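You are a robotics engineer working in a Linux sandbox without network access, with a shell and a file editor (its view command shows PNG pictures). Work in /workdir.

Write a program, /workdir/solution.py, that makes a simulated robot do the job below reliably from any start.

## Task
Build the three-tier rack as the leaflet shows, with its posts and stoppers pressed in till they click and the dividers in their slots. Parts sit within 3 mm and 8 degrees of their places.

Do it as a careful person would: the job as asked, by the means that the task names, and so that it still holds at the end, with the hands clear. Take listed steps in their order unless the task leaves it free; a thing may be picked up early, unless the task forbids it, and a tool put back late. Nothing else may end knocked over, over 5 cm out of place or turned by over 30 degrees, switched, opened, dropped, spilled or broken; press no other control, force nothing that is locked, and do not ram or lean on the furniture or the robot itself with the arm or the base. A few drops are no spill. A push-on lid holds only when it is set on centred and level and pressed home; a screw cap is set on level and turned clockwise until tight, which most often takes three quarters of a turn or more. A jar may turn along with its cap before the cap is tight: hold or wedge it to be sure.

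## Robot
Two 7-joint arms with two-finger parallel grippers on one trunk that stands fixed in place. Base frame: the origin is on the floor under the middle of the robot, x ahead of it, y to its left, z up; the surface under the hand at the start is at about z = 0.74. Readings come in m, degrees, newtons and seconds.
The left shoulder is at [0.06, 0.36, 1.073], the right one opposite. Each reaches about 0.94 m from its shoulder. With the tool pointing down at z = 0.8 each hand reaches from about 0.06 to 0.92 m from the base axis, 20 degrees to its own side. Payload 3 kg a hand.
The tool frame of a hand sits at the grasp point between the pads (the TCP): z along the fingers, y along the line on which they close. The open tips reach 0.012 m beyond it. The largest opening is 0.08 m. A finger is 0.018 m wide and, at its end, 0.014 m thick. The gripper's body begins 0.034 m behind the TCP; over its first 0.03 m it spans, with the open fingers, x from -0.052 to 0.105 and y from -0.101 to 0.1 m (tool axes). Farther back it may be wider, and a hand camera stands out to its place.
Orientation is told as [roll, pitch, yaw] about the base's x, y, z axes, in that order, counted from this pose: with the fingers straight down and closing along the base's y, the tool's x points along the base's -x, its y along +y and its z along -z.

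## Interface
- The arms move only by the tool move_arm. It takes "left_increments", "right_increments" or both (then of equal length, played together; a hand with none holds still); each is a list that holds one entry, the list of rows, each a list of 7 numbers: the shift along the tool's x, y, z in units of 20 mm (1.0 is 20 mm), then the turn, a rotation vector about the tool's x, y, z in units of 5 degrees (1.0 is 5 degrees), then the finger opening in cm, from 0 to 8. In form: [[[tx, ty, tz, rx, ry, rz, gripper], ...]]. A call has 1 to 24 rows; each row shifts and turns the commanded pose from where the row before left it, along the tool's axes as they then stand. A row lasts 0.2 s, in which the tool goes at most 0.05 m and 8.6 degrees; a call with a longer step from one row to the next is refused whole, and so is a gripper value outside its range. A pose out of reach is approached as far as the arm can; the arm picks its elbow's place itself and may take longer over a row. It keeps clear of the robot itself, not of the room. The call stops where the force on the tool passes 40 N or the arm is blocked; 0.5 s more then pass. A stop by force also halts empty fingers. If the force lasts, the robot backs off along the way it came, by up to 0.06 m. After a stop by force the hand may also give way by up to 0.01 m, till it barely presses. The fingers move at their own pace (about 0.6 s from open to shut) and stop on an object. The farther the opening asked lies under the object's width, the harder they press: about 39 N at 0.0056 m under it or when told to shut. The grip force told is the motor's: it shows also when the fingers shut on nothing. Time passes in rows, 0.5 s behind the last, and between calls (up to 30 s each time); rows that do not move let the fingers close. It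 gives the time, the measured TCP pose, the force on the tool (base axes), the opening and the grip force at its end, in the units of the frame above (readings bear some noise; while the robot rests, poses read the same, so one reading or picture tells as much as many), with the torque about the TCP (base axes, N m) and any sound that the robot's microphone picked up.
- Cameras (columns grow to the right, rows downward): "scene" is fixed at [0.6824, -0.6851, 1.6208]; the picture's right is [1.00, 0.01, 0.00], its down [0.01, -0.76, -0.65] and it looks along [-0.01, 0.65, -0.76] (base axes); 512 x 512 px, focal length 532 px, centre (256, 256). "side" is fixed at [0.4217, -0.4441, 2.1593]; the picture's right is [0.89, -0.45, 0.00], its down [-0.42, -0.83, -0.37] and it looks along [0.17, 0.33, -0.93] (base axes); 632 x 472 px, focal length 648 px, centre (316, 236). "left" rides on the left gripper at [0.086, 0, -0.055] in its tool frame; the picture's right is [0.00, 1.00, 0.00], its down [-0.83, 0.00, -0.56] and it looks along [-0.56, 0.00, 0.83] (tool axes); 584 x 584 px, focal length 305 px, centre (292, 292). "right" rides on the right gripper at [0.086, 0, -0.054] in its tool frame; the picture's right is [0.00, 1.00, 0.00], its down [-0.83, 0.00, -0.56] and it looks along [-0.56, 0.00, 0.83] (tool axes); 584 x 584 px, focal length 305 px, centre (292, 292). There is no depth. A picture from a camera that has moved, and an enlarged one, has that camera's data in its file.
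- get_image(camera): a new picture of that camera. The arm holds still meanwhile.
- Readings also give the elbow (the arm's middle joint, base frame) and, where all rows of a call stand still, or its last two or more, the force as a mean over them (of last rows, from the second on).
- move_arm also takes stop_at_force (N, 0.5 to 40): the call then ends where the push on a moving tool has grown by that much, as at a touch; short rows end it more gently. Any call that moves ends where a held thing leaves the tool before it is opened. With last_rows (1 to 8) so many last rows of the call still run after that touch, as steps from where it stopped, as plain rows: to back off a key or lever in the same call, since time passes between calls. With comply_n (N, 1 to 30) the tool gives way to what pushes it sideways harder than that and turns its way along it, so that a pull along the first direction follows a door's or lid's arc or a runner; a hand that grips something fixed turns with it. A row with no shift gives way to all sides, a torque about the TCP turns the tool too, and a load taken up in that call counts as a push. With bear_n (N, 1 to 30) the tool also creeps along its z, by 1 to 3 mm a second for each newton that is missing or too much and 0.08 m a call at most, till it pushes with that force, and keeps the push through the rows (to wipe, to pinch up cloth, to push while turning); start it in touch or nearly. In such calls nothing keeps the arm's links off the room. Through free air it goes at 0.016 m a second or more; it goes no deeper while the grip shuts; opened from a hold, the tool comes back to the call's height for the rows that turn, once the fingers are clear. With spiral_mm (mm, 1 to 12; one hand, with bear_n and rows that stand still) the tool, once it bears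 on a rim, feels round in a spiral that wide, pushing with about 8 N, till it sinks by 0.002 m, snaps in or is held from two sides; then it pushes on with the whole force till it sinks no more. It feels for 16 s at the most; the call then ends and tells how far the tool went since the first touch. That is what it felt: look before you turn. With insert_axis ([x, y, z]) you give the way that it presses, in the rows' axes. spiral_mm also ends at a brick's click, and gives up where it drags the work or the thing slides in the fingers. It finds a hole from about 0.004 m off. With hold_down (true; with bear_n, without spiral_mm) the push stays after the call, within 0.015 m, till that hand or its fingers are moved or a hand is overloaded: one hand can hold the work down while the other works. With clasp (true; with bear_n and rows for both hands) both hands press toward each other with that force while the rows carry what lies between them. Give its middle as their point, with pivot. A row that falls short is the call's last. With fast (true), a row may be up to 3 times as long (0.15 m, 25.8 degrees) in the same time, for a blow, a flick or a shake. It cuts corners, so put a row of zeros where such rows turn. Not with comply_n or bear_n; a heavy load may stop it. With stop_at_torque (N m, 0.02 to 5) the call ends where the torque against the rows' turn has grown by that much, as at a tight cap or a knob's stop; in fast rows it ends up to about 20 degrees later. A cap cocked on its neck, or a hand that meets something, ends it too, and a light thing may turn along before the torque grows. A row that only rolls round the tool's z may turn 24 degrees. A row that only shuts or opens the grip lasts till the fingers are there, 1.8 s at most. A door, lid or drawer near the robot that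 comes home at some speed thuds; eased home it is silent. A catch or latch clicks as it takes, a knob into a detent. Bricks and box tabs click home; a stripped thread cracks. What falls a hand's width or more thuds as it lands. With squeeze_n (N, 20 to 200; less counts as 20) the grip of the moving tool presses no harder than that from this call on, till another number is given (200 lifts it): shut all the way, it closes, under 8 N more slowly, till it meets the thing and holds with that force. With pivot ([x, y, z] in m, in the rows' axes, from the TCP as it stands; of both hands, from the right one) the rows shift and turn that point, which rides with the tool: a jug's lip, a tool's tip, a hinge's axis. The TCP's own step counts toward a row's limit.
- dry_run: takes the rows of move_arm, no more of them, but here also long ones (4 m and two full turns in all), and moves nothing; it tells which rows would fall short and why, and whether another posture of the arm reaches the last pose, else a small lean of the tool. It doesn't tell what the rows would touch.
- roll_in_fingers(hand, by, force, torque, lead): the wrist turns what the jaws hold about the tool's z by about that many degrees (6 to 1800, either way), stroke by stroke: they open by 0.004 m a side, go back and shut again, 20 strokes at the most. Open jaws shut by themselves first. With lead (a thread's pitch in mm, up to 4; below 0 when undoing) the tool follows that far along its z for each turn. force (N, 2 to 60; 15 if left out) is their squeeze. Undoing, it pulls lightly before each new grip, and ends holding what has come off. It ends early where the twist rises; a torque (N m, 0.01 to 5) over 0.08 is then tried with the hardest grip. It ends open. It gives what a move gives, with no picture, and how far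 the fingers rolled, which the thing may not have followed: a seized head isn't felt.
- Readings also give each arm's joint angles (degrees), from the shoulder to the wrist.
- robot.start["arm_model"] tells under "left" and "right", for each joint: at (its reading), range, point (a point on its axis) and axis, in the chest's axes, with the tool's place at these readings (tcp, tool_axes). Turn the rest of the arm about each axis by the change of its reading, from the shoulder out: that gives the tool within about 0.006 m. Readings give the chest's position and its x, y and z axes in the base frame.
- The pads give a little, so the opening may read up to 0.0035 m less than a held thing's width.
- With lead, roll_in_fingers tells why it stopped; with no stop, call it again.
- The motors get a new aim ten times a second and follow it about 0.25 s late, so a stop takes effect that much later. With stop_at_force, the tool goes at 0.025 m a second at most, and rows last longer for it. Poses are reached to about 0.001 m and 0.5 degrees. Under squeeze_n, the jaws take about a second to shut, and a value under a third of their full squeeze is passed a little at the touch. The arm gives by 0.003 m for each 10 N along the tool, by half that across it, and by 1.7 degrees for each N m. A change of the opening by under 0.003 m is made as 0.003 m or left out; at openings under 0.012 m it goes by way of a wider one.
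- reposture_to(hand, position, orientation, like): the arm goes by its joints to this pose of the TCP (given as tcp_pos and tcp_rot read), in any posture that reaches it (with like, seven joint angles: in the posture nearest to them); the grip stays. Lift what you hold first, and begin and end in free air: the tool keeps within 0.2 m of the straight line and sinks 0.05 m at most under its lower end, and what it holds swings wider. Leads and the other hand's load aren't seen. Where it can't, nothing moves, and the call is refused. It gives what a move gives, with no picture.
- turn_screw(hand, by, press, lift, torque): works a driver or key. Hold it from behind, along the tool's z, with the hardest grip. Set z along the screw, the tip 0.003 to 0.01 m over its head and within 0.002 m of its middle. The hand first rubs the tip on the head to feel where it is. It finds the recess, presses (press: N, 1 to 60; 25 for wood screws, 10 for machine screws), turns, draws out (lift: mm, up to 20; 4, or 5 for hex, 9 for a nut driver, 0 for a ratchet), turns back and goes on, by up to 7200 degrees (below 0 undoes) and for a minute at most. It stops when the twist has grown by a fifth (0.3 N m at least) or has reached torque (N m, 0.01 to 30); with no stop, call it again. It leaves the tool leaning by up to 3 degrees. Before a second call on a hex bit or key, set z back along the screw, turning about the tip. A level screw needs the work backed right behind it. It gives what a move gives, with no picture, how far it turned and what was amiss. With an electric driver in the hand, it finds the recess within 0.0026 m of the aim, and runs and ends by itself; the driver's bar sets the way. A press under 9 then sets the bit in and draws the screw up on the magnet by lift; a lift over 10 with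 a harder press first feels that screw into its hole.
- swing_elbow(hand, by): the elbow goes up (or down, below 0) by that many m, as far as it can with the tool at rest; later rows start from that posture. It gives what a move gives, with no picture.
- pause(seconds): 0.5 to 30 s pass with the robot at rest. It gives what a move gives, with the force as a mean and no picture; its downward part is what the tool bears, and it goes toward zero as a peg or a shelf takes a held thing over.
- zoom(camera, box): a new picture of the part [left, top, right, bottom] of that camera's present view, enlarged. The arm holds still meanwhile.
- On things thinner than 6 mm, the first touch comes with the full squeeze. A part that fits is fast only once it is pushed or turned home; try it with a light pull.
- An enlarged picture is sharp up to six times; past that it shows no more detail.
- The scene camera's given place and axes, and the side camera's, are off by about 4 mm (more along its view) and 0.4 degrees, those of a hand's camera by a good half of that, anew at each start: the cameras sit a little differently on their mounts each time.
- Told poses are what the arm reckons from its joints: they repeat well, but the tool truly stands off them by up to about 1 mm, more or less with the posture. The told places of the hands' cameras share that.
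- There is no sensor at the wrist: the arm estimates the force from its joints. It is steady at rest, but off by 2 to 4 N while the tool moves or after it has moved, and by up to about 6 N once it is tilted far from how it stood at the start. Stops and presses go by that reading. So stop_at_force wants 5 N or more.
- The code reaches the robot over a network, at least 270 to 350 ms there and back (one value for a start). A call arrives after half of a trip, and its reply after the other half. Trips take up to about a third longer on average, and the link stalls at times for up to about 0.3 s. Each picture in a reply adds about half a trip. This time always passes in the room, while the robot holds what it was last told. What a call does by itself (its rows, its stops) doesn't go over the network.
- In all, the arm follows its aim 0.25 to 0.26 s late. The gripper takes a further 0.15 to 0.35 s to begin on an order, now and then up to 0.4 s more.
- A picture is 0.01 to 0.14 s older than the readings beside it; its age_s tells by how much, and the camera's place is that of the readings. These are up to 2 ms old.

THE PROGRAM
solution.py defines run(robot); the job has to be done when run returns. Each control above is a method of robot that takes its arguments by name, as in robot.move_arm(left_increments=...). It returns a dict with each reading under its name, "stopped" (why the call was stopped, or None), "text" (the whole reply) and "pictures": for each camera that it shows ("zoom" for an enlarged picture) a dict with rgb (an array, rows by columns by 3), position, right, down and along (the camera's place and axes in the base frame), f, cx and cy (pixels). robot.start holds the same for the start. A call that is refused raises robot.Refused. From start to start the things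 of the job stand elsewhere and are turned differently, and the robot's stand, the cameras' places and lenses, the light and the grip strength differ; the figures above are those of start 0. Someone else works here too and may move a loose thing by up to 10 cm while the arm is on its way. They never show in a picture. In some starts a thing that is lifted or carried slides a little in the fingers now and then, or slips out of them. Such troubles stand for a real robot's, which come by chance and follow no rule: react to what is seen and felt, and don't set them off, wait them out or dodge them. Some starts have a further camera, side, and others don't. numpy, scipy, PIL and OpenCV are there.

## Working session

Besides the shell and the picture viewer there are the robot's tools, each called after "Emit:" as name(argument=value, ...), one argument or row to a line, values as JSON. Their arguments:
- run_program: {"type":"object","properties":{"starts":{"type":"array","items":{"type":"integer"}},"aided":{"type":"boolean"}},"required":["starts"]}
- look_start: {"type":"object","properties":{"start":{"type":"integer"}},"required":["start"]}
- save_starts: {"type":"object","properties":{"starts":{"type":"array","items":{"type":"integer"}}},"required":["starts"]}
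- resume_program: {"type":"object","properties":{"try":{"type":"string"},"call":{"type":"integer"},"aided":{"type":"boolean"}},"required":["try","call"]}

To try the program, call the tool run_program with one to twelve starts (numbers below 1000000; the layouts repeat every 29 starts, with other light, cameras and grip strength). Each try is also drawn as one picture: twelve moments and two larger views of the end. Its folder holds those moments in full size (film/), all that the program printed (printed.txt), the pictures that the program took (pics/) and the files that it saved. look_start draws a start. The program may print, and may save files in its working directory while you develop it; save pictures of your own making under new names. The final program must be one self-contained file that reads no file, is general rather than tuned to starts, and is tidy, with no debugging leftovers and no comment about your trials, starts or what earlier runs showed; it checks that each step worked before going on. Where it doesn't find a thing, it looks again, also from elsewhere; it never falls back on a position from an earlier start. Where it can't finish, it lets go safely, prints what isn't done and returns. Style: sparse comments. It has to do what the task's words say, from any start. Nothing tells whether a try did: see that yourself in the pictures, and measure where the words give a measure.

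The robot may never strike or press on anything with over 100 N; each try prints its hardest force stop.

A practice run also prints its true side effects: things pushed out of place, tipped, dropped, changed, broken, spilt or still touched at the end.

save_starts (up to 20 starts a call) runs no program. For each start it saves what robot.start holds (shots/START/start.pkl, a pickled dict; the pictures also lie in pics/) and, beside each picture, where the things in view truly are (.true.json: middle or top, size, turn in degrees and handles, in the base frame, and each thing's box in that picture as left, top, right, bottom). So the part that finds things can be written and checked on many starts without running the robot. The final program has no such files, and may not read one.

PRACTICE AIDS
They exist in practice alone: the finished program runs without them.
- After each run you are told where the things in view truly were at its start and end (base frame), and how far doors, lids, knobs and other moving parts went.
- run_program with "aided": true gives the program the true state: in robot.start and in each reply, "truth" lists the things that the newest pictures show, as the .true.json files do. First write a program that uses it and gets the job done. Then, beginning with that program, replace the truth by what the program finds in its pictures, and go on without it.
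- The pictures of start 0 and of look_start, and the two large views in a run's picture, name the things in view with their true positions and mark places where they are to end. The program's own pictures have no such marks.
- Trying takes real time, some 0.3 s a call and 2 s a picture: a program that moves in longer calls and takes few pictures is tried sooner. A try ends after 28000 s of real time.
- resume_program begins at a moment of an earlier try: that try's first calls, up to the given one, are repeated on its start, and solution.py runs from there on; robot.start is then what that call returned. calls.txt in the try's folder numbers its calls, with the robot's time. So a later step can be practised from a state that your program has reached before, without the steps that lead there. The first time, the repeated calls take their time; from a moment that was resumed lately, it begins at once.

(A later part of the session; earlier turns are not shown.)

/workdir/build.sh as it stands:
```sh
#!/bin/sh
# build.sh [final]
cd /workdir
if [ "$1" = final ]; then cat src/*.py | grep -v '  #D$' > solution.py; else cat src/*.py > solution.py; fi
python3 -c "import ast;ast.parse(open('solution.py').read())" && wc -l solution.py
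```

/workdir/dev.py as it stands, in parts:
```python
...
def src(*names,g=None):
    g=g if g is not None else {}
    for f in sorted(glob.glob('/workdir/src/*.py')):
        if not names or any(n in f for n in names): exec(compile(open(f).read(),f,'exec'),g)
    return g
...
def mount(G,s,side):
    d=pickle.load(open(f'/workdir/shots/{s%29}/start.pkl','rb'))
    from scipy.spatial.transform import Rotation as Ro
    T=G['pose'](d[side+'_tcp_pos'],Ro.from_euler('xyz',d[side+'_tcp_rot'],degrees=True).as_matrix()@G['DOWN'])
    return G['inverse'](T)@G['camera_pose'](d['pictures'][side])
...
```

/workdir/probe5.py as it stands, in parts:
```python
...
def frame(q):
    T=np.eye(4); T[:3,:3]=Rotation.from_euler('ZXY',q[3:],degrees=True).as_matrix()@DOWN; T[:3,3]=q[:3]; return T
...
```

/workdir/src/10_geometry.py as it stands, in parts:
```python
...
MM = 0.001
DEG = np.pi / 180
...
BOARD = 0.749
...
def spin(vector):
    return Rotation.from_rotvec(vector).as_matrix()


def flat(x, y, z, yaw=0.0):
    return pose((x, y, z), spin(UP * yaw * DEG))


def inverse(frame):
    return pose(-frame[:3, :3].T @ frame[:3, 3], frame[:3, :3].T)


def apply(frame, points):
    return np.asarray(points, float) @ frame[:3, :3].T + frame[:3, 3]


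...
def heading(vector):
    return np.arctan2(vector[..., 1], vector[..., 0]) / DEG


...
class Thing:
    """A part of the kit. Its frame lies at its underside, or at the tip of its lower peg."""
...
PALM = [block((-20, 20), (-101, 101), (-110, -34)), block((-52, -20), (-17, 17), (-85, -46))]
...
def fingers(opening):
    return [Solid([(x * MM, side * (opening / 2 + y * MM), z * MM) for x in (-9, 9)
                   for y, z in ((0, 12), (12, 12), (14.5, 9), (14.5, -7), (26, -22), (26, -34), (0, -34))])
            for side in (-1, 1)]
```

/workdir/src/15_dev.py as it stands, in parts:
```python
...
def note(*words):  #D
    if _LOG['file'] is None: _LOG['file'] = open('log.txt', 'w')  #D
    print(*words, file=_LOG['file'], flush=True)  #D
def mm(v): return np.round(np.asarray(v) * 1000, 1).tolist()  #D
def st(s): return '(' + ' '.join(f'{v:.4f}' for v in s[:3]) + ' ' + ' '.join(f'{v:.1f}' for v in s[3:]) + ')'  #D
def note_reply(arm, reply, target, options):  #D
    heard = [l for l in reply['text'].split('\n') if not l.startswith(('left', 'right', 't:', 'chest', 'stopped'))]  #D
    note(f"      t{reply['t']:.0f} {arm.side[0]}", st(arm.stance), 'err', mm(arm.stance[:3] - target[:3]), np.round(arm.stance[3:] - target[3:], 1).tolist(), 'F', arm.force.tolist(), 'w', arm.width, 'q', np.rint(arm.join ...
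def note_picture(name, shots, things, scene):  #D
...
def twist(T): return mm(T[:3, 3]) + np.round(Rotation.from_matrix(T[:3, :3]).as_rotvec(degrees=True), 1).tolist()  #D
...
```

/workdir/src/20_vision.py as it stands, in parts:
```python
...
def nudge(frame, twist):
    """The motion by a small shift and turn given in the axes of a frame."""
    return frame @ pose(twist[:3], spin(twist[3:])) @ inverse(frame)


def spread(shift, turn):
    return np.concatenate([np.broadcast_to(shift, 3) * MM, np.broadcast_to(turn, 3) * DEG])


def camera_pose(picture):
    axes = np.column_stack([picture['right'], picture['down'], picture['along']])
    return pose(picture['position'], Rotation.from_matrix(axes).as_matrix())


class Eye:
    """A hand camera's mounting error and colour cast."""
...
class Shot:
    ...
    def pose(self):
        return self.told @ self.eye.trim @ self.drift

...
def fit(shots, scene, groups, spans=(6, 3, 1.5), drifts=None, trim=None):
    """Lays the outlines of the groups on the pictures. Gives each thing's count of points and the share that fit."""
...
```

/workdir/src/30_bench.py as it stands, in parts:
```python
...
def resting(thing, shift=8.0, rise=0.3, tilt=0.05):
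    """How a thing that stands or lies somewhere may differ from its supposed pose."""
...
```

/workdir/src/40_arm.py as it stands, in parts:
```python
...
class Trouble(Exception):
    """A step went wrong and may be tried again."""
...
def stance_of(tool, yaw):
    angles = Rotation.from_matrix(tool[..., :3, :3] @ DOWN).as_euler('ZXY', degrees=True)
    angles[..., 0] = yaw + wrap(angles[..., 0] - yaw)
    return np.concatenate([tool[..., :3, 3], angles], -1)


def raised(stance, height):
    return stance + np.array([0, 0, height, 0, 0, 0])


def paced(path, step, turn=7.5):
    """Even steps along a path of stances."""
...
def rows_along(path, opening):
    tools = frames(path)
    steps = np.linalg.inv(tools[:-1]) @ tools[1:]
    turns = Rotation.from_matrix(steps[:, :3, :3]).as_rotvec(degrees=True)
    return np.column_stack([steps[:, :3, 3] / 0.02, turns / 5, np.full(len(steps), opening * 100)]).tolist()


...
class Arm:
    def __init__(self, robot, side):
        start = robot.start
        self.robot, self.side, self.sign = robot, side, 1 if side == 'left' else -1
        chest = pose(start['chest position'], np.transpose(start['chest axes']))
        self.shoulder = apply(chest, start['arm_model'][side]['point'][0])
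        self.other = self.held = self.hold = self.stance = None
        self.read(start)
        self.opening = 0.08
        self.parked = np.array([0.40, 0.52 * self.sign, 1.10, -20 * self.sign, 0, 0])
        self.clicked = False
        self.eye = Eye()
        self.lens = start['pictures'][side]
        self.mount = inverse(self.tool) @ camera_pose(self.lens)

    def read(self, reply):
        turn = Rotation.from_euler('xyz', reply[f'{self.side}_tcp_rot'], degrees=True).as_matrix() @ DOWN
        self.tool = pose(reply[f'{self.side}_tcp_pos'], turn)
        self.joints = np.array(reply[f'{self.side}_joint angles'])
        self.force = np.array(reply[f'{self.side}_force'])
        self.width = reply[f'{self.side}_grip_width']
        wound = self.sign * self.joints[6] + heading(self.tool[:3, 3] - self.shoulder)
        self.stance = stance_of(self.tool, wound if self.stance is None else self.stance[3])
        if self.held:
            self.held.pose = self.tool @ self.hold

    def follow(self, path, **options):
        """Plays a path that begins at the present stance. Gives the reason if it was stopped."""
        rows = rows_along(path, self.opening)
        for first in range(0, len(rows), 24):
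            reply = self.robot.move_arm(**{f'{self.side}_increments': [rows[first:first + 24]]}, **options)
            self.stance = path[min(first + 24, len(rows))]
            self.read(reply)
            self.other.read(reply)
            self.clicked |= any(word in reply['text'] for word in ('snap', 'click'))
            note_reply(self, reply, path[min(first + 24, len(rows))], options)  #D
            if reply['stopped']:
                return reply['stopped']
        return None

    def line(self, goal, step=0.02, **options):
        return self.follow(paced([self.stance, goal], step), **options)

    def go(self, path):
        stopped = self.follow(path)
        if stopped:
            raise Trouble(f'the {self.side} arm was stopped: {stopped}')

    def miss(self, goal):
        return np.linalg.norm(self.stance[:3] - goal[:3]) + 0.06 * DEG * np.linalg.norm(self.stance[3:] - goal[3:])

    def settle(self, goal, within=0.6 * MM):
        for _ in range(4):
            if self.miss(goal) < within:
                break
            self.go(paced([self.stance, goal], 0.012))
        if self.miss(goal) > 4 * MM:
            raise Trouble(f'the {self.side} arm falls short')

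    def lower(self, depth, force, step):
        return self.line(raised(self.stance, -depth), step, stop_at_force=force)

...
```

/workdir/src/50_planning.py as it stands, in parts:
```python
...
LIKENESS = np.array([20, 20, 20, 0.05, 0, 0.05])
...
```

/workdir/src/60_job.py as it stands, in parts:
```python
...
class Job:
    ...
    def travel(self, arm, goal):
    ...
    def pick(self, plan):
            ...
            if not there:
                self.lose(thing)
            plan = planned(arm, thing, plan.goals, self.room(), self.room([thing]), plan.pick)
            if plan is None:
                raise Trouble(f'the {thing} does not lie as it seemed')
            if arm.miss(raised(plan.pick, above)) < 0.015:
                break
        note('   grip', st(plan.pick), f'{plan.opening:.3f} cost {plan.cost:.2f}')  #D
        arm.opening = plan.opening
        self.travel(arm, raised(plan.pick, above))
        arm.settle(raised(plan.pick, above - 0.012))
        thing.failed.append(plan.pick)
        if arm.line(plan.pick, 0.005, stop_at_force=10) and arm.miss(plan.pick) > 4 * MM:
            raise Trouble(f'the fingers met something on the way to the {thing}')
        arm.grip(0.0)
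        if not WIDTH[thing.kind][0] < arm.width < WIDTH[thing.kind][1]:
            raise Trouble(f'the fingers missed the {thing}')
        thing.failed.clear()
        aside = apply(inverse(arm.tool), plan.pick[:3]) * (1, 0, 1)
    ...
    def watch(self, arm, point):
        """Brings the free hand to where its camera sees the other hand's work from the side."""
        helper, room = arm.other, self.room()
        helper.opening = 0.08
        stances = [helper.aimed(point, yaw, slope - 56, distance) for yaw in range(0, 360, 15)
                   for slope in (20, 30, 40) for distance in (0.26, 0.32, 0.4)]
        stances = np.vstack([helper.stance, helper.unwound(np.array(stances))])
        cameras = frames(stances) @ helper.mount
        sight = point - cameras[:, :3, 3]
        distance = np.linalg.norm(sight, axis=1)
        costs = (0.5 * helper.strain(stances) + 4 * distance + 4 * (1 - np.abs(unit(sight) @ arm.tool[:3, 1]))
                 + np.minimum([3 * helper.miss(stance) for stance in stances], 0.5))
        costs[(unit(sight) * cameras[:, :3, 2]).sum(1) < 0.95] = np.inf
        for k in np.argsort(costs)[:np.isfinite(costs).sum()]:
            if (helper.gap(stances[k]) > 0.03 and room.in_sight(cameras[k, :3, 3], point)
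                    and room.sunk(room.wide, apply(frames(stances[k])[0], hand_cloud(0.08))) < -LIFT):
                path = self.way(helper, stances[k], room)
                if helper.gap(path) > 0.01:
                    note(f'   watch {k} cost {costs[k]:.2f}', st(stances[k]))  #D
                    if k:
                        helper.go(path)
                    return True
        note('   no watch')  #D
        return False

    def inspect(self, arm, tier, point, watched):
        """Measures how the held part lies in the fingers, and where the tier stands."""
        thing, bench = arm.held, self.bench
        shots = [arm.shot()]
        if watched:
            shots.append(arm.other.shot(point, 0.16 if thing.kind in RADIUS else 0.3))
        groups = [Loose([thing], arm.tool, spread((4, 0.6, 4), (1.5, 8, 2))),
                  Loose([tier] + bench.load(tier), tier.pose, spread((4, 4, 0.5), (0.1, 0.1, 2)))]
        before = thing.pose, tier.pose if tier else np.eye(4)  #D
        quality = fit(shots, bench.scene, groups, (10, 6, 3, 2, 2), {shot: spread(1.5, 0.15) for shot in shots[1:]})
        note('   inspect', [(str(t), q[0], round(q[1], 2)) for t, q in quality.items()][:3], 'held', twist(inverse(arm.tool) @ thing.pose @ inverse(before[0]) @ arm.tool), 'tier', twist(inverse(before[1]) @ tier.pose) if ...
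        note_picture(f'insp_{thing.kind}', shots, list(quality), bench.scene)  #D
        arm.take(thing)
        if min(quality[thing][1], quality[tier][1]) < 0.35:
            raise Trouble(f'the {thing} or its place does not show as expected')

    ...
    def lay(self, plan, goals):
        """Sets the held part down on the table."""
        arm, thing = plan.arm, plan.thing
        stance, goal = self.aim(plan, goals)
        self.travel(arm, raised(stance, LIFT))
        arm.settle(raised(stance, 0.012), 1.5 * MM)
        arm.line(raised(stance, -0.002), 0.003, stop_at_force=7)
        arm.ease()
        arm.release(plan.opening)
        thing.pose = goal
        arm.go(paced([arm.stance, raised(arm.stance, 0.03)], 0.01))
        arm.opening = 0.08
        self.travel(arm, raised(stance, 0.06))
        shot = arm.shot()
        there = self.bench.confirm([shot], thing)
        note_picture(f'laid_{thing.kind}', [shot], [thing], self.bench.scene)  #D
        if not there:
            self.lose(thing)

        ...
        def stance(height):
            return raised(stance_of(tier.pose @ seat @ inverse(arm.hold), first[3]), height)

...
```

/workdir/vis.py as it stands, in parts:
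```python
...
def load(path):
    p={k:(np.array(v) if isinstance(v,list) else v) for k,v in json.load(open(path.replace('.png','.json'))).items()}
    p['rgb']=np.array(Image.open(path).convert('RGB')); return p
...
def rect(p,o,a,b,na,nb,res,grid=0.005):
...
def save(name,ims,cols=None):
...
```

View /tmp/m.png

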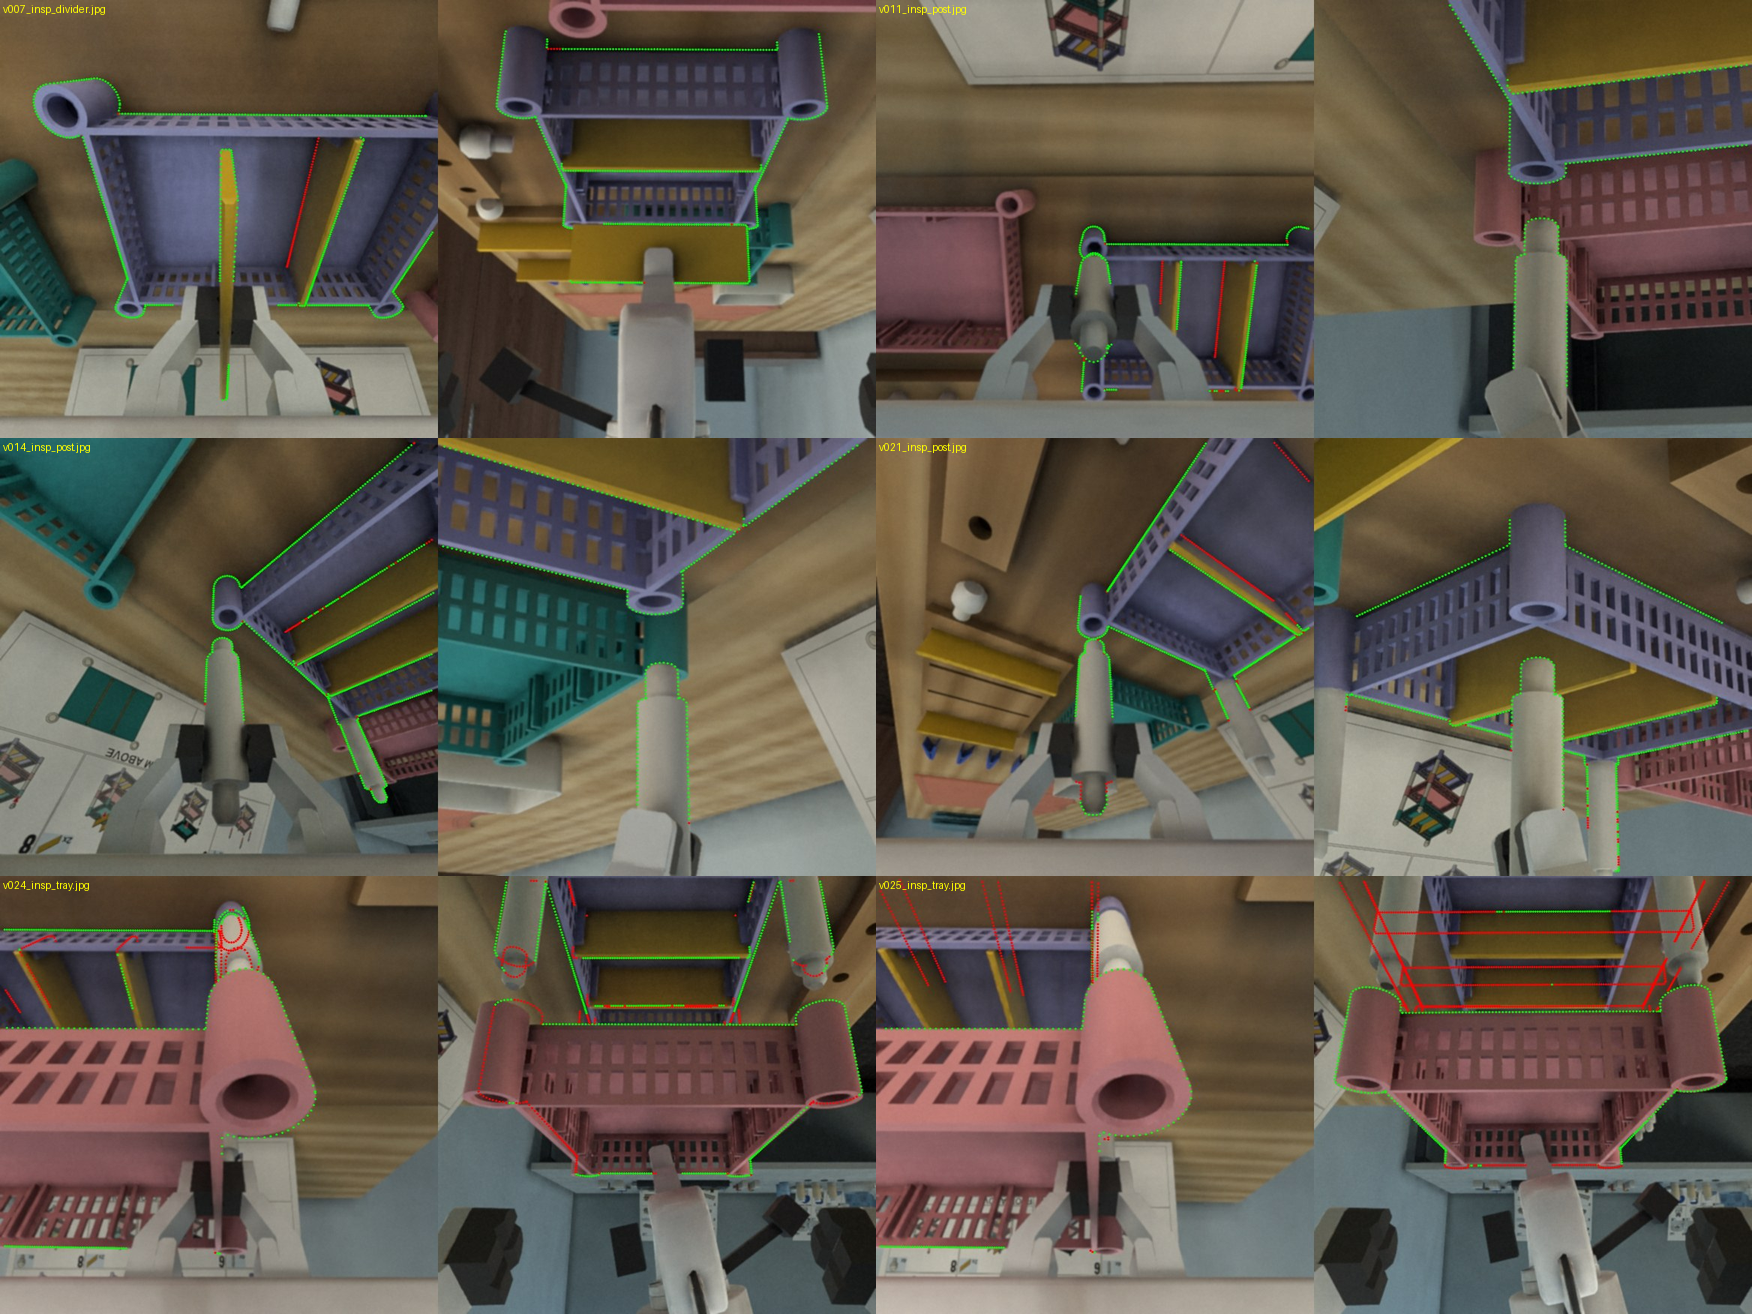

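```bash
cd /workdir && python3 - <<'EOF'
p='/workdir/src/20_vision.py'; s=open(p).read()
s=s.replace('''    return frame @ pose(twist[:3], spin(twist[3:])) @ inverse(frame)
''','''    origin, axes = frame[:3, 3], frame[:3, :3]
    turn = spin(axes @ twist[3:])
    return pose(origin + axes @ twist[:3] - turn @ origin, turn)
''')
open(p,'w').write(s)
EOF
ls runs/009_start13/pics | grep png | tr '\n' ' '
cat > t_slot.py <<'EOF'
from dev import *
from vis import rect
G=src('10_','20_','30_'); globals().update(G)
ims=[]
import sys
for f,c in [(f,(0.709,-0.117,-89)) for f in sorted(glob.glob('runs/009_start13/pics/*right.png'))[-7:-6]+sorted(glob.glob('runs/009_start13/pics/*right.png'))[-2:-1]]+[('runs/004_start23/pics/010_right.png',(.745,-.05,-90))]:
    p=load(f); T=camera_pose(p)@inverse(mount(G,23,'right'))
    sh=Shot(p,Eye(),[(T,fingers(0.004)+PALM[:1])]); t=Thing('tray','lavender',flat(c[0],c[1],BOARD,c[2]))
    print(f,fit([sh],[t],[resting(t,5,2,.3)],(8,4,2,2)).values(),t.pose[:3,3])
    for side in (-1,1):
        for yy in (0.0565,):
            o=apply(t.pose,(0,side*yy,0.02)); ims.append(rect(p,o,t.pose[:3,0],-t.pose[:3,2],900,460,0.0001,0.005))
save('/tmp/m.png',ims,2)
EOF
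python3 t_slot.py
```

```text
000_left.png 000_right.png 000_scene.png 000_side.png 002_left.png 004_right.png 007_left.png 009_left.png 012_left.png 014_right.png 017_right.png 019_right.png 022_right.png 025_right.png 044_right.png 047_right.png 061_right.png 062_zoom.png 070_right.png 071_zoom.png 081_zoom.png 084_right.png 098_right.png 100_zoom.png 108_right.png 109_zoom.png 117_right.png 118_zoom.png 126_right.png 127_zoom.png runs/009_start13/pics/061_right.png dict_values([(395, 0.9645569620253165)]) [ 0.70899905 -0.11714444  0.75153352]
runs/009_start13/pics/117_right.png dict_values([(401, 0.9326683291770573)]) [ 0.70807802 -0.11696842  0.75172041]
runs/004_start23/pics/010_right.png dict_values([(416, 0.9855769230769231)]) [ 0.74526088 -0.0484553   0.7513129 ]
```

View /tmp/m.png

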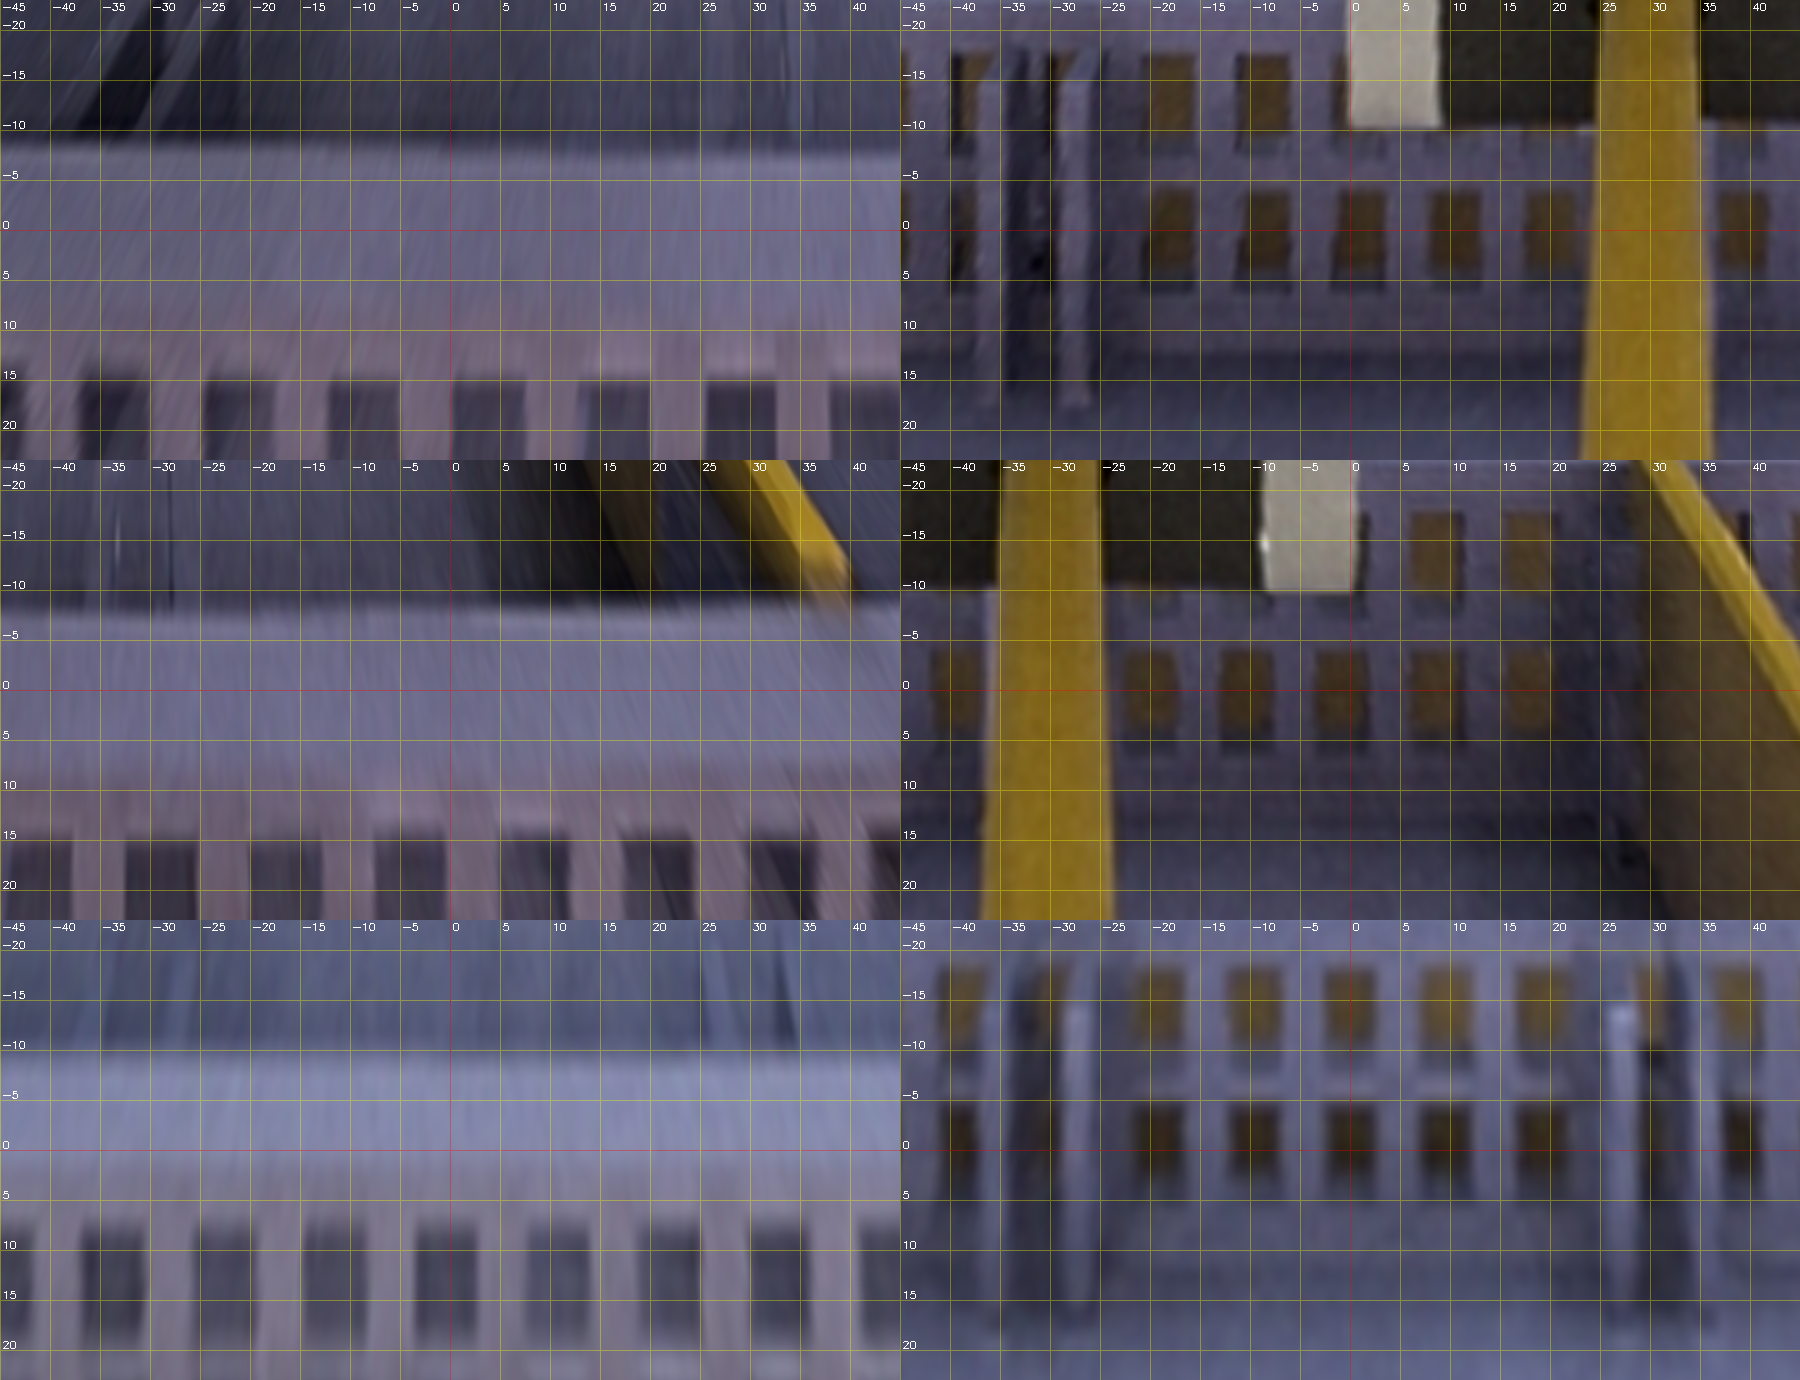

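```bash
cd /workdir && sed -i 's/^SLOTS = .*/SLOTS = (-0.031, 0.031)/' src/10_geometry.py && awk '/STEP post lavender \[0.8139/,/STEP post lavender \[0.6769/' runs/009_start23/log.txt | grep '^      t' | cut -c7-200; head -30 runs/009_start23/log.txt | grep '^      t' | cut -c7-170
```

```text
t177 l (0.5895 0.1487 0.8645 -135.0 0.3 24.1) err [-1.0, 0.2, -0.5] [-0.0, 0.3, 0.1] F [0.6, 1.2, 1.2] w 0.08 q [9, 22, 16, 125, -52, 36, -68]   
t179 l (0.5910 0.1479 0.8658 -135.1 -0.3 23.8) err [0.8, -0.6, 0.7] [-0.1, -0.3, -0.2] F [0.0, 0.6, -1.8] w 0.0315 q [9, 22, 16, 124, -52, 37, -69]   
t180 l (0.5901 0.1491 0.8530 -135.0 -0.1 24.3) err [-0.1, 0.6, -0.1] [0.0, -0.1, 0.3] F [0.9, 0.6, 0.5] w 0.0315 q [10, 23, 15, 124, -54, 36, -66]   
t181 l (0.5901 0.1489 0.8532 -135.0 0.3 23.7) err [-0.1, 0.4, 0.1] [-0.0, 0.3, -0.3] F [-0.2, 1.6, 0.1] w 0.0315 q [9, 23, 16, 124, -53, 36, -67]   
t182 l (0.5899 0.1486 0.8527 -135.0 -0.2 24.3) err [-0.3, 0.1, -0.4] [-0.0, -0.2, 0.3] F [-0.1, 1.0, -0.3] w 0.0315 q [9, 23, 15, 124, -54, 36, -66]   
t184 l (0.5904 0.1475 0.8526 -135.0 -0.3 23.8) err [0.2, -1.0, -0.5] [0.0, -0.3, -0.2] F [0.2, 1.7, 0.0] w 0.0315 q [9, 24, 16, 124, -53, 36, -67]   
t186 l (0.5907 0.1486 0.8206 -135.0 0.4 24.2) err [0.5, 0.1, 0.5] [0.0, 0.4, 0.2] F [0.3, 0.3, 2.4] w 0.0315 q [11, 28, 13, 123, -58, 34, -62] {'stop_at_force': 10}  
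t187 l (0.5907 0.1487 0.8207 -135.0 0.4 24.2) err [0.0, 0.1, 0.1] [0.0, 0.0, 0.0] F [0.6, 0.3, 2.0] w 0.0181 q [11, 28, 13, 123, -58, 34, -62]   
t189 l (0.5908 0.1494 0.8506 -135.0 0.4 24.1) err [0.1, 0.7, -0.1] [0.0, 0.0, -0.1] F [0.5, 1.7, -2.7] w 0.0181 q [10, 24, 15, 124, -54, 35, -66]   
t193 r (0.3993 -0.5194 1.1002 19.6 0.2 0.3) err [-0.7, 0.6, 0.2] [-0.4, 0.2, 0.3] F [-2.2, 2.8, 1.1] w 0.0199 q [-4, -34, -18, 145, -11, 68, -35]   
t197 l (0.8145 0.0476 0.8787 -180.0 -0.2 23.9) err [-0.0, -0.5, -0.3] [0.2, -0.2, -0.1] F [-0.1, 1.8, -0.9] w 0.0181 q [6, 56, 24, 72, -46, 39, -131]   
t200 r (0.7611 -0.1427 0.9260 75.4 -0.1 -35.9) err [-1.2, 1.2, 1.4] [0.4, -0.1, 0.1] F [-3.1, 0.2, 2.2] w 0.08 q [12, 36, 0, 93, 48, 44, -97]   
t203 l (0.8156 0.0500 0.8633 -179.5 0.5 24.3) err [-0.1, -0.3, -0.0] [-0.4, -0.0, -0.1] F [-0.4, 0.0, 1.6] w 0.0181 q [7, 57, 24, 72, -46, 37, -130]   
t204 l (0.8161 0.0504 0.8632 -179.1 1.0 24.6) err [0.4, 0.1, -0.1] [0.1, 0.4, 0.2] F [-0.6, 1.2, 1.4] w 0.0181 q [7, 57, 24, 72, -46, 37, -129]   
t206 l (0.8151 0.0502 0.8633 -179.0 0.5 24.3) err [-0.6, -0.1, -0.0] [0.1, -0.0, -0.1] F [-1.9, 1.0, 0.8] w 0.0181 q [7, 57, 24, 72, -46, 38, -129]   
t207 l (0.8161 0.0509 0.8631 -179.0 0.5 24.3) err [0.4, 0.6, -0.2] [0.1, -0.0, -0.1] F [-2.2, 1.1, 0.7] w 0.0181 q [7, 57, 24, 71, -46, 38, -130]   
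t210 l (0.8161 0.0499 0.8459 -179.0 0.5 24.3) err [0.4, -0.4, 6.6] [0.1, -0.0, -0.1] F [1.2, 0.9, 0.2] w 0.0181 q [7, 59, 23, 71, -46, 36, -129] {'stop_at_force': 7} stopped in row 10 (left hand
t213 l (0.8158 0.0497 0.8449 -179.1 0.4 24.6) err [-0.3, -0.2, 12.6] [-0.0, -0.2, 0.3] F [-0.1, 1.3, 0.2] w 0.0181 q [8, 59, 22, 71, -47, 36, -129] {'stop_at_force': 16} stopped in row 12 (left 
t214 l (0.8154 0.0505 0.8448 -179.6 0.4 24.6) err [-0.4, 0.8, -0.1] [-0.5, 0.0, 0.0] F [0.2, 0.7, -0.4] w 0.0319 q [7, 59, 23, 71, -47, 36, -129]   
t216 l (0.8159 0.0504 0.8889 -179.6 0.4 24.5) err [0.5, -0.1, -0.9] [0.0, 0.0, -0.1] F [-0.3, 1.1, -1.5] w 0.0319 q [6, 55, 24, 72, -45, 39, -131]   
t228 l (0.4498 0.4591 1.0741 -39.8 -0.2 1.6) err [-2.5, -1.9, 0.6] [0.3, -0.2, 0.1] F [0.7, 1.3, -0.6] w 0.0319 q [-32, -26, 17, 144, 7, 63, -60]   
t230 l (0.3977 0.5183 1.1013 -19.7 -0.2 0.4) err [-2.3, -1.7, 1.3] [0.3, -0.2, 0.4] F [1.1, 1.4, 0.1] w 0.0319 q [-38, -33, 11, 145, 6, 68, -51]   
t232 r (0.6452 0.1484 0.8656 45.1 0.1 -12.0) err [-0.2, -0.0, 0.5] [0.1, 0.1, -0.0] F [-3.3, 1.7, 0.1] w 0.08 q [56, 51, -20, 78, 24, 43, -17]   
t235 r (0.6452 0.1484 0.8645 44.6 0.2 -12.1) err [0.5, 0.0, -0.7] [-0.4, 0.2, -0.1] F [-3.1, 1.5, 0.7] w 0.0321 q [56, 51, -20, 78, 24, 42, -16]   
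t236 r (0.6448 0.1484 0.8540 45.1 -0.4 -12.0) err [0.1, 0.0, 0.8] [0.1, -0.4, -0.0] F [-1.5, 0.7, -0.1] w 0.0321 q [56, 52, -20, 78, 24, 42, -16]   
t237 r (0.6448 0.1484 0.8524 45.1 0.2 -12.1) err [0.1, 0.0, -0.8] [0.1, 0.2, -0.1] F [-0.8, 0.8, 0.9] w 0.0321 q [56, 52, -20, 78, 24, 42, -17]   
t238 r (0.6446 0.1487 0.8534 45.1 0.2 -12.1) err [-0.1, 0.3, 0.2] [0.1, 0.2, -0.1] F [-0.4, 1.1, 0.3] w 0.0321 q [56, 52, -20, 78, 24, 42, -17]   
t239 r (0.6446 0.1483 0.8531 44.6 -0.3 -11.9) err [-0.1, -0.1, -0.1] [-0.4, -0.3, 0.1] F [-0.6, 2.0, 0.4] w 0.0321 q [56, 52, -20, 78, 24, 42, -16]   
t241 r (0.6442 0.1481 0.8196 45.1 -0.3 -11.9) err [-0.5, -0.3, -0.6] [0.1, -0.3, 0.1] F [-3.2, 1.5, 2.1] w 0.0321 q [55, 55, -19, 77, 24, 39, -17] {'stop_at_force': 10}  
t243 r (0.6443 0.1480 0.8199 45.1 0.2 -12.0) err [0.1, -0.1, 0.3] [0.0, 0.5, -0.1] F [-2.8, 1.4, 2.2] w 0.0181 q [55, 55, -18, 77, 24, 39, -17]   
t244 r (0.6444 0.1480 0.8497 45.1 0.2 -12.0) err [0.1, 0.0, -0.2] [0.0, 0.0, 0.0] F [-2.0, 0.1, -1.3] w 0.0181 q [55, 52, -19, 78, 23, 41, -17]   
t248 r (0.8168 -0.1485 0.8827 45.1 -0.3 -11.4) err [0.3, 0.1, 2.3] [0.1, -0.1, 0.1] F [-1.9, 0.9, -0.7] w 0.0181 q [28, 52, -20, 72, 27, 50, -44]   
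t252 l (0.7179 0.0218 0.9270 -59.7 0.1 -36.0) err [1.1, 0.5, 0.8] [0.3, 0.1, -0.0] F [-0.4, 0.4, 0.4] w 0.08 q [-3, 39, 33, 104, 11, 14, -52]   
t255 r (0.8122 -0.1474 0.8789 45.6 0.0 -12.1) err [-0.8, 0.7, 1.0] [-0.3, -0.4, -0.1] F [0.0, 0.5, 1.7] w 0.0181 q [28, 52, -19, 74, 28, 49, -45]   
t256 r (0.8134 -0.1479 0.8771 46.1 0.5 -12.1) err [0.4, 0.2, -0.8] [0.2, 0.1, -0.1] F [-1.5, 0.8, 1.5] w 0.0181 q [28, 52, -18, 73, 28, 49, -46]   
t257 r (0.8128 -0.1486 0.8771 46.1 0.5 -12.1) err [-0.2, -0.5, -0.8] [0.2, 0.1, -0.1] F [-1.1, 1.3, 2.0] w 0.0181 q [28, 52, -18, 73, 28, 49, -46]   
t258 r (0.8130 -0.1488 0.8789 45.6 0.6 -11.7) err [-0.0, -0.7, 1.0] [-0.3, 0.2, 0.3] F [-1.1, 0.3, 0.7] w 0.0181 q [28, 52, -19, 73, 28, 50, -45]   
t261 r (0.8133 -0.1482 0.8625 47.6 0.4 -12.4) err [0.3, 0.2, -0.5] [-0.0, 0.0, -0.3] F [0.0, 2.0, 0.4] w 0.0181 q [27, 53, -18, 73, 28, 48, -48]   
t262 r (0.8133 -0.1477 0.8628 47.6 0.1 -11.8) err [0.3, 0.7, -0.2] [-0.0, -0.3, 0.3] F [-0.6, 1.6, 0.1] w 0.0181 q [27, 53, -18, 72, 28, 48, -47]   
t263 r (0.8122 -0.1488 0.8638 47.5 0.4 -12.4) err [-0.8, -0.4, 0.8] [-0.1, 0.0, -0.3] F [-0.4, 1.9, 0.8] w 0.0181 q [27, 53, -18, 73, 28, 48, -48]   
t264 r (0.8133 -0.1480 0.8627 48.0 0.6 -11.9) err [0.3, 0.4, -0.3] [0.4, 0.2, 0.2] F [-0.4, 1.8, 0.1] w 0.0181 q [27, 54, -18, 72, 28, 49, -48]   
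t267 r (0.8136 -0.1476 0.8455 47.6 0.4 -12.4) err [0.6, 0.8, 6.5] [-0.0, 0.0, -0.3] F [-0.9, -0.2, 1.1] w 0.0181 q [28, 55, -18, 72, 30, 47, -49] {'stop_at_force': 7} stopped in row 10 (right ha
t270 r (0.8139 -0.1479 0.8440 47.5 0.2 -12.4) err [0.3, -0.3, 12.1] [-0.0, -0.2, 0.0] F [-1.0, 1.0, 0.7] w 0.0181 q [28, 55, -18, 72, 30, 47, -49] {'stop_at_force': 16} stopped in row 11 (right 
t272 r (0.8129 -0.1480 0.8441 47.5 0.2 -12.4) err [-1.0, -0.1, 0.1] [0.0, 0.0, 0.0] F [-0.5, 1.3, 0.4] w 0.0319 q [28, 55, -18, 73, 30, 46, -49]   
t273 r (0.8132 -0.1484 0.8890 47.5 0.2 -12.4) err [0.3, -0.4, -0.1] [0.0, 0.0, 0.0] F [-1.5, 0.1, 1.6] w 0.0319 q [28, 51, -19, 73, 28, 50, -48]   
t2 l (0.5594 0.2005 1.1000 0.0 0.0 0.0) err [-0.6, 0.5, 0.0] [0.0, 0.0, 0.0] F [0.0, 3.9, -0.9] w 0.08 q [10, -5, 8, 120, 1, 65, 17]   
t4 r (0.5601 -0.2600 1.1002 -0.1 0.0 0.0) err [0.1, 0.0, 0.2] [-0.1, 0.0, 0.0] F [-0.8, 1.1, -1.7] w 0.08 q [9, -8, 2, 123, 0, 64, 11]   
t12 l (0.6841 0.2142 0.9528 -0.0 -0.1 -15.0) err [0.6, 0.4, 0.2] [-0.0, -0.1, -0.0] F [1.6, 0.8, 1.1] w 0.08 q [9, 18, 5, 118, -9, 30, 21]   
t17 l (0.7456 0.2296 0.9633 -89.7 -0.2 0.0) err [-0.5, -0.2, 0.3] [0.3, -0.2, 0.0] F [0.2, 1.2, 0.0] w 0.08 q [-5, 34, 20, 88, -12, 60, -72]   
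t21 l (0.6793 0.2049 0.9500 -170.3 -0.1 25.0) err [-0.4, 0.0, -0.9] [-0.3, -0.1, 0.0] F [0.2, 0.2, -2.1] w 0.08 q [-10, 19, 24, 121, -44, 24, -121]   
t24 r (0.6879 -0.3142 0.9533 -0.2 -0.0 -14.8) err [0.3, -0.3, -0.0] [-0.2, -0.0, 0.2] F [-1.5, 1.5, 0.7] w 0.08 q [5, 16, -1, 120, -2, 29, 6]   
t29 r (0.7530 -0.3289 0.9645 90.2 -0.2 0.0) err [0.3, 0.5, 0.6] [0.2, -0.2, 0.0] F [-0.7, 2.0, 0.4] w 0.08 q [-8, 32, 14, 90, -8, 59, -83]   
t33 r (0.6846 -0.3017 0.9517 170.2 0.0 24.9) err [-0.8, 0.7, -0.4] [0.2, 0.0, -0.1] F [-0.9, 1.6, 1.2] w 0.08 q [-15, 16, 19, 125, -35, 18, -137]   
t40 l (0.3995 0.5200 1.0993 -20.1 0.1 -0.5) err [-0.5, 0.0, -0.7] [-0.1, 0.1, -0.5] F [0.6, 0.3, 0.1] w 0.08 q [-44, -34, 16, 146, 10, 67, -54]   
t41 l (0.3996 0.5199 1.0993 -20.2 0.1 -0.3) err [-0.4, -0.1, -0.7] [-0.2, 0.1, -0.3] F [0.4, 0.2, 0.2] w 0.08 q [-44, -34, 17, 146, 10, 67, -54]   
t43 r (0.6790 -0.0367 1.0127 169.9 0.1 25.0) err [1.4, -0.7, -0.1] [-0.1, 0.1, 0.0] F [-1.4, -0.4, 0.8] w 0.08 q [8, 23, 25, 103, -39, 42, -114]   
t64 r (0.6615 -0.1895 0.8025 110.7 -0.3 0.0) err [0.0, -0.0, -0.2] [0.0, -0.3, 0.0] F [-0.8, 0.7, 0.1] w 0.08 q [-1, 38, 17, 109, -18, 35, -83]   
t67 r (0.6616 -0.1897 0.8029 111.2 0.1 -0.0) err [-0.2, 0.1, -0.1] [-0.1, 0.1, -0.0] F [-1.5, 0.9, -0.1] w 0.0325 q [-1, 38, 17, 109, -18, 36, -84]   
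t68 r (0.6620 -0.1900 0.7906 111.2 0.1 -0.0) err [0.2, -0.2, -0.4] [-0.1, 0.1, -0.0] F [-1.1, 0.9, 0.1] w 0.0325 q [-1, 39, 17, 108, -18, 35, -84]   
t69 r (0.6620 -0.1898 0.7920 111.2 0.1 -0.0) err [0.2, 0.0, 1.0] [-0.1, 0.1, -0.0] F [-1.3, 0.8, -0.2] w 0.0325 q [-1, 39, 17, 109, -18, 35, -84]   
t70 r (0.6622 -0.1899 0.7909 111.7 0.1 -0.0) err [0.4, -0.1, -0.1] [0.4, 0.1, -0.0] F [-1.1, 1.0, 0.1] w 0.0325 q [-1, 39, 17, 109, -19, 35, -84]   
```

```bash
cd /workdir && python3 - <<'EOF'
p='/workdir/src/40_arm.py'; s=open(p).read()
a=s.index("        wound = self.sign * self.joints[6]"); b=s.index("    def line(self")
s=s[:a]+'''        if self.held:
            self.held.pose = self.tool @ self.hold

    def follow(self, path, **options):
        """Plays a path that begins at the present stance. Gives the reason if it was stopped."""
        rows = rows_along(path, self.opening)
        for first in range(0, len(rows), 24):
            reply = self.robot.move_arm(**{f'{self.side}_increments': [rows[first:first + 24]]}, **options)
            self.read(reply)
            self.other.read(reply)
            self.clicked |= any(word in reply['text'] for word in ('snap', 'click'))
            aim = path[min(first + 24, len(rows))]
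            # The joints move in small steps, so only a part of a small error is taken up.
            share = 1 if reply['stopped'] or self.miss(aim) > 2.5 * MM else 0.35
            self.stance = aim + share * (stance_of(self.tool, aim[3]) - aim)
            note_reply(self, reply, aim, options)  #D
            if reply['stopped']:
                return reply['stopped']
        return None

'''+s[b:]
s=s.replace('''        self.other = self.held = self.hold = self.stance = None
        self.read(start)
''','''        self.other = self.held = self.hold = None
        self.read(start)
        self.stance = stance_of(self.tool, self.sign * self.joints[6] + heading(self.tool[:3, 3] - self.shoulder))
''')
a=s.index("    def miss(self"); b=s.index("    def lower(self")
s=s[:a]+'''    def miss(self, goal):
        error = stance_of(self.tool, self.stance[3] if goal is None else goal[3]) - goal
        return np.linalg.norm(error[:3]) + 0.06 * DEG * np.linalg.norm(error[3:])

    def settle(self, goal):
        for _ in range(3):
            self.go(paced([self.stance, goal], 0.012))
            if self.miss(goal) < 1.7 * MM:
                return
        if self.miss(goal) > 4 * MM:
            raise Trouble(f'the {self.side} arm falls short')

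'''.replace("self.stance[3] if goal is None else goal[3]","goal[3]")+s[b:]
open(p,'w').write(s)

p='/workdir/src/15_dev.py'; s=open(p).read()
s=s.replace("""    note(f"      t{reply['t']:.0f} {arm.side[0]}", st(arm.stance), 'err', mm(arm.stance[:3] - target[:3]), np.round(arm.stance[3:] - target[3:], 1).tolist(),""","""    m = stance_of(arm.tool, target[3])  #D
    note(f"      t{reply['t']:.0f} {arm.side[0]}", st(m), 'err', mm(m[:3] - target[:3]), np.round(m[3:] - target[3:], 1).tolist(),""")
open(p,'w').write(s)

p='/workdir/src/60_job.py'; s=open(p).read()
s=s.replace("spread((4, 4, 0.5), (0.1, 0.1, 2)))]","spread((4, 4, 0), (0, 0, 2)))]")
s=s.replace("{shot: spread(1.5, 0.15) for shot in shots[1:]})","{shot: spread(1.5, 0.2) for shot in shots})")
s=s.replace("'drift', twist(shots[-1].drift))","'drift', *[twist(sh.drift) for sh in shots])")
s=s.replace("arm.settle(raised(stance, 0.012), 1.5 * MM)","arm.settle(raised(stance, 0.012))")
s=s.replace('''        arm.opening = plan.opening
        self.travel(arm, raised(plan.pick, above))
''','''        arm.opening = plan.opening
        self.travel(arm, raised(plan.pick, above - 0.003))
''')
s=s.replace("np.minimum([3 * helper.miss(stance) for stance in stances], 0.5))","np.minimum(np.abs(stances - helper.stance) @ LIKENESS / 6, 0.5))")
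open(p,'w').write(s)
EOF
./build.sh
```

```text
1481 solution.py
```

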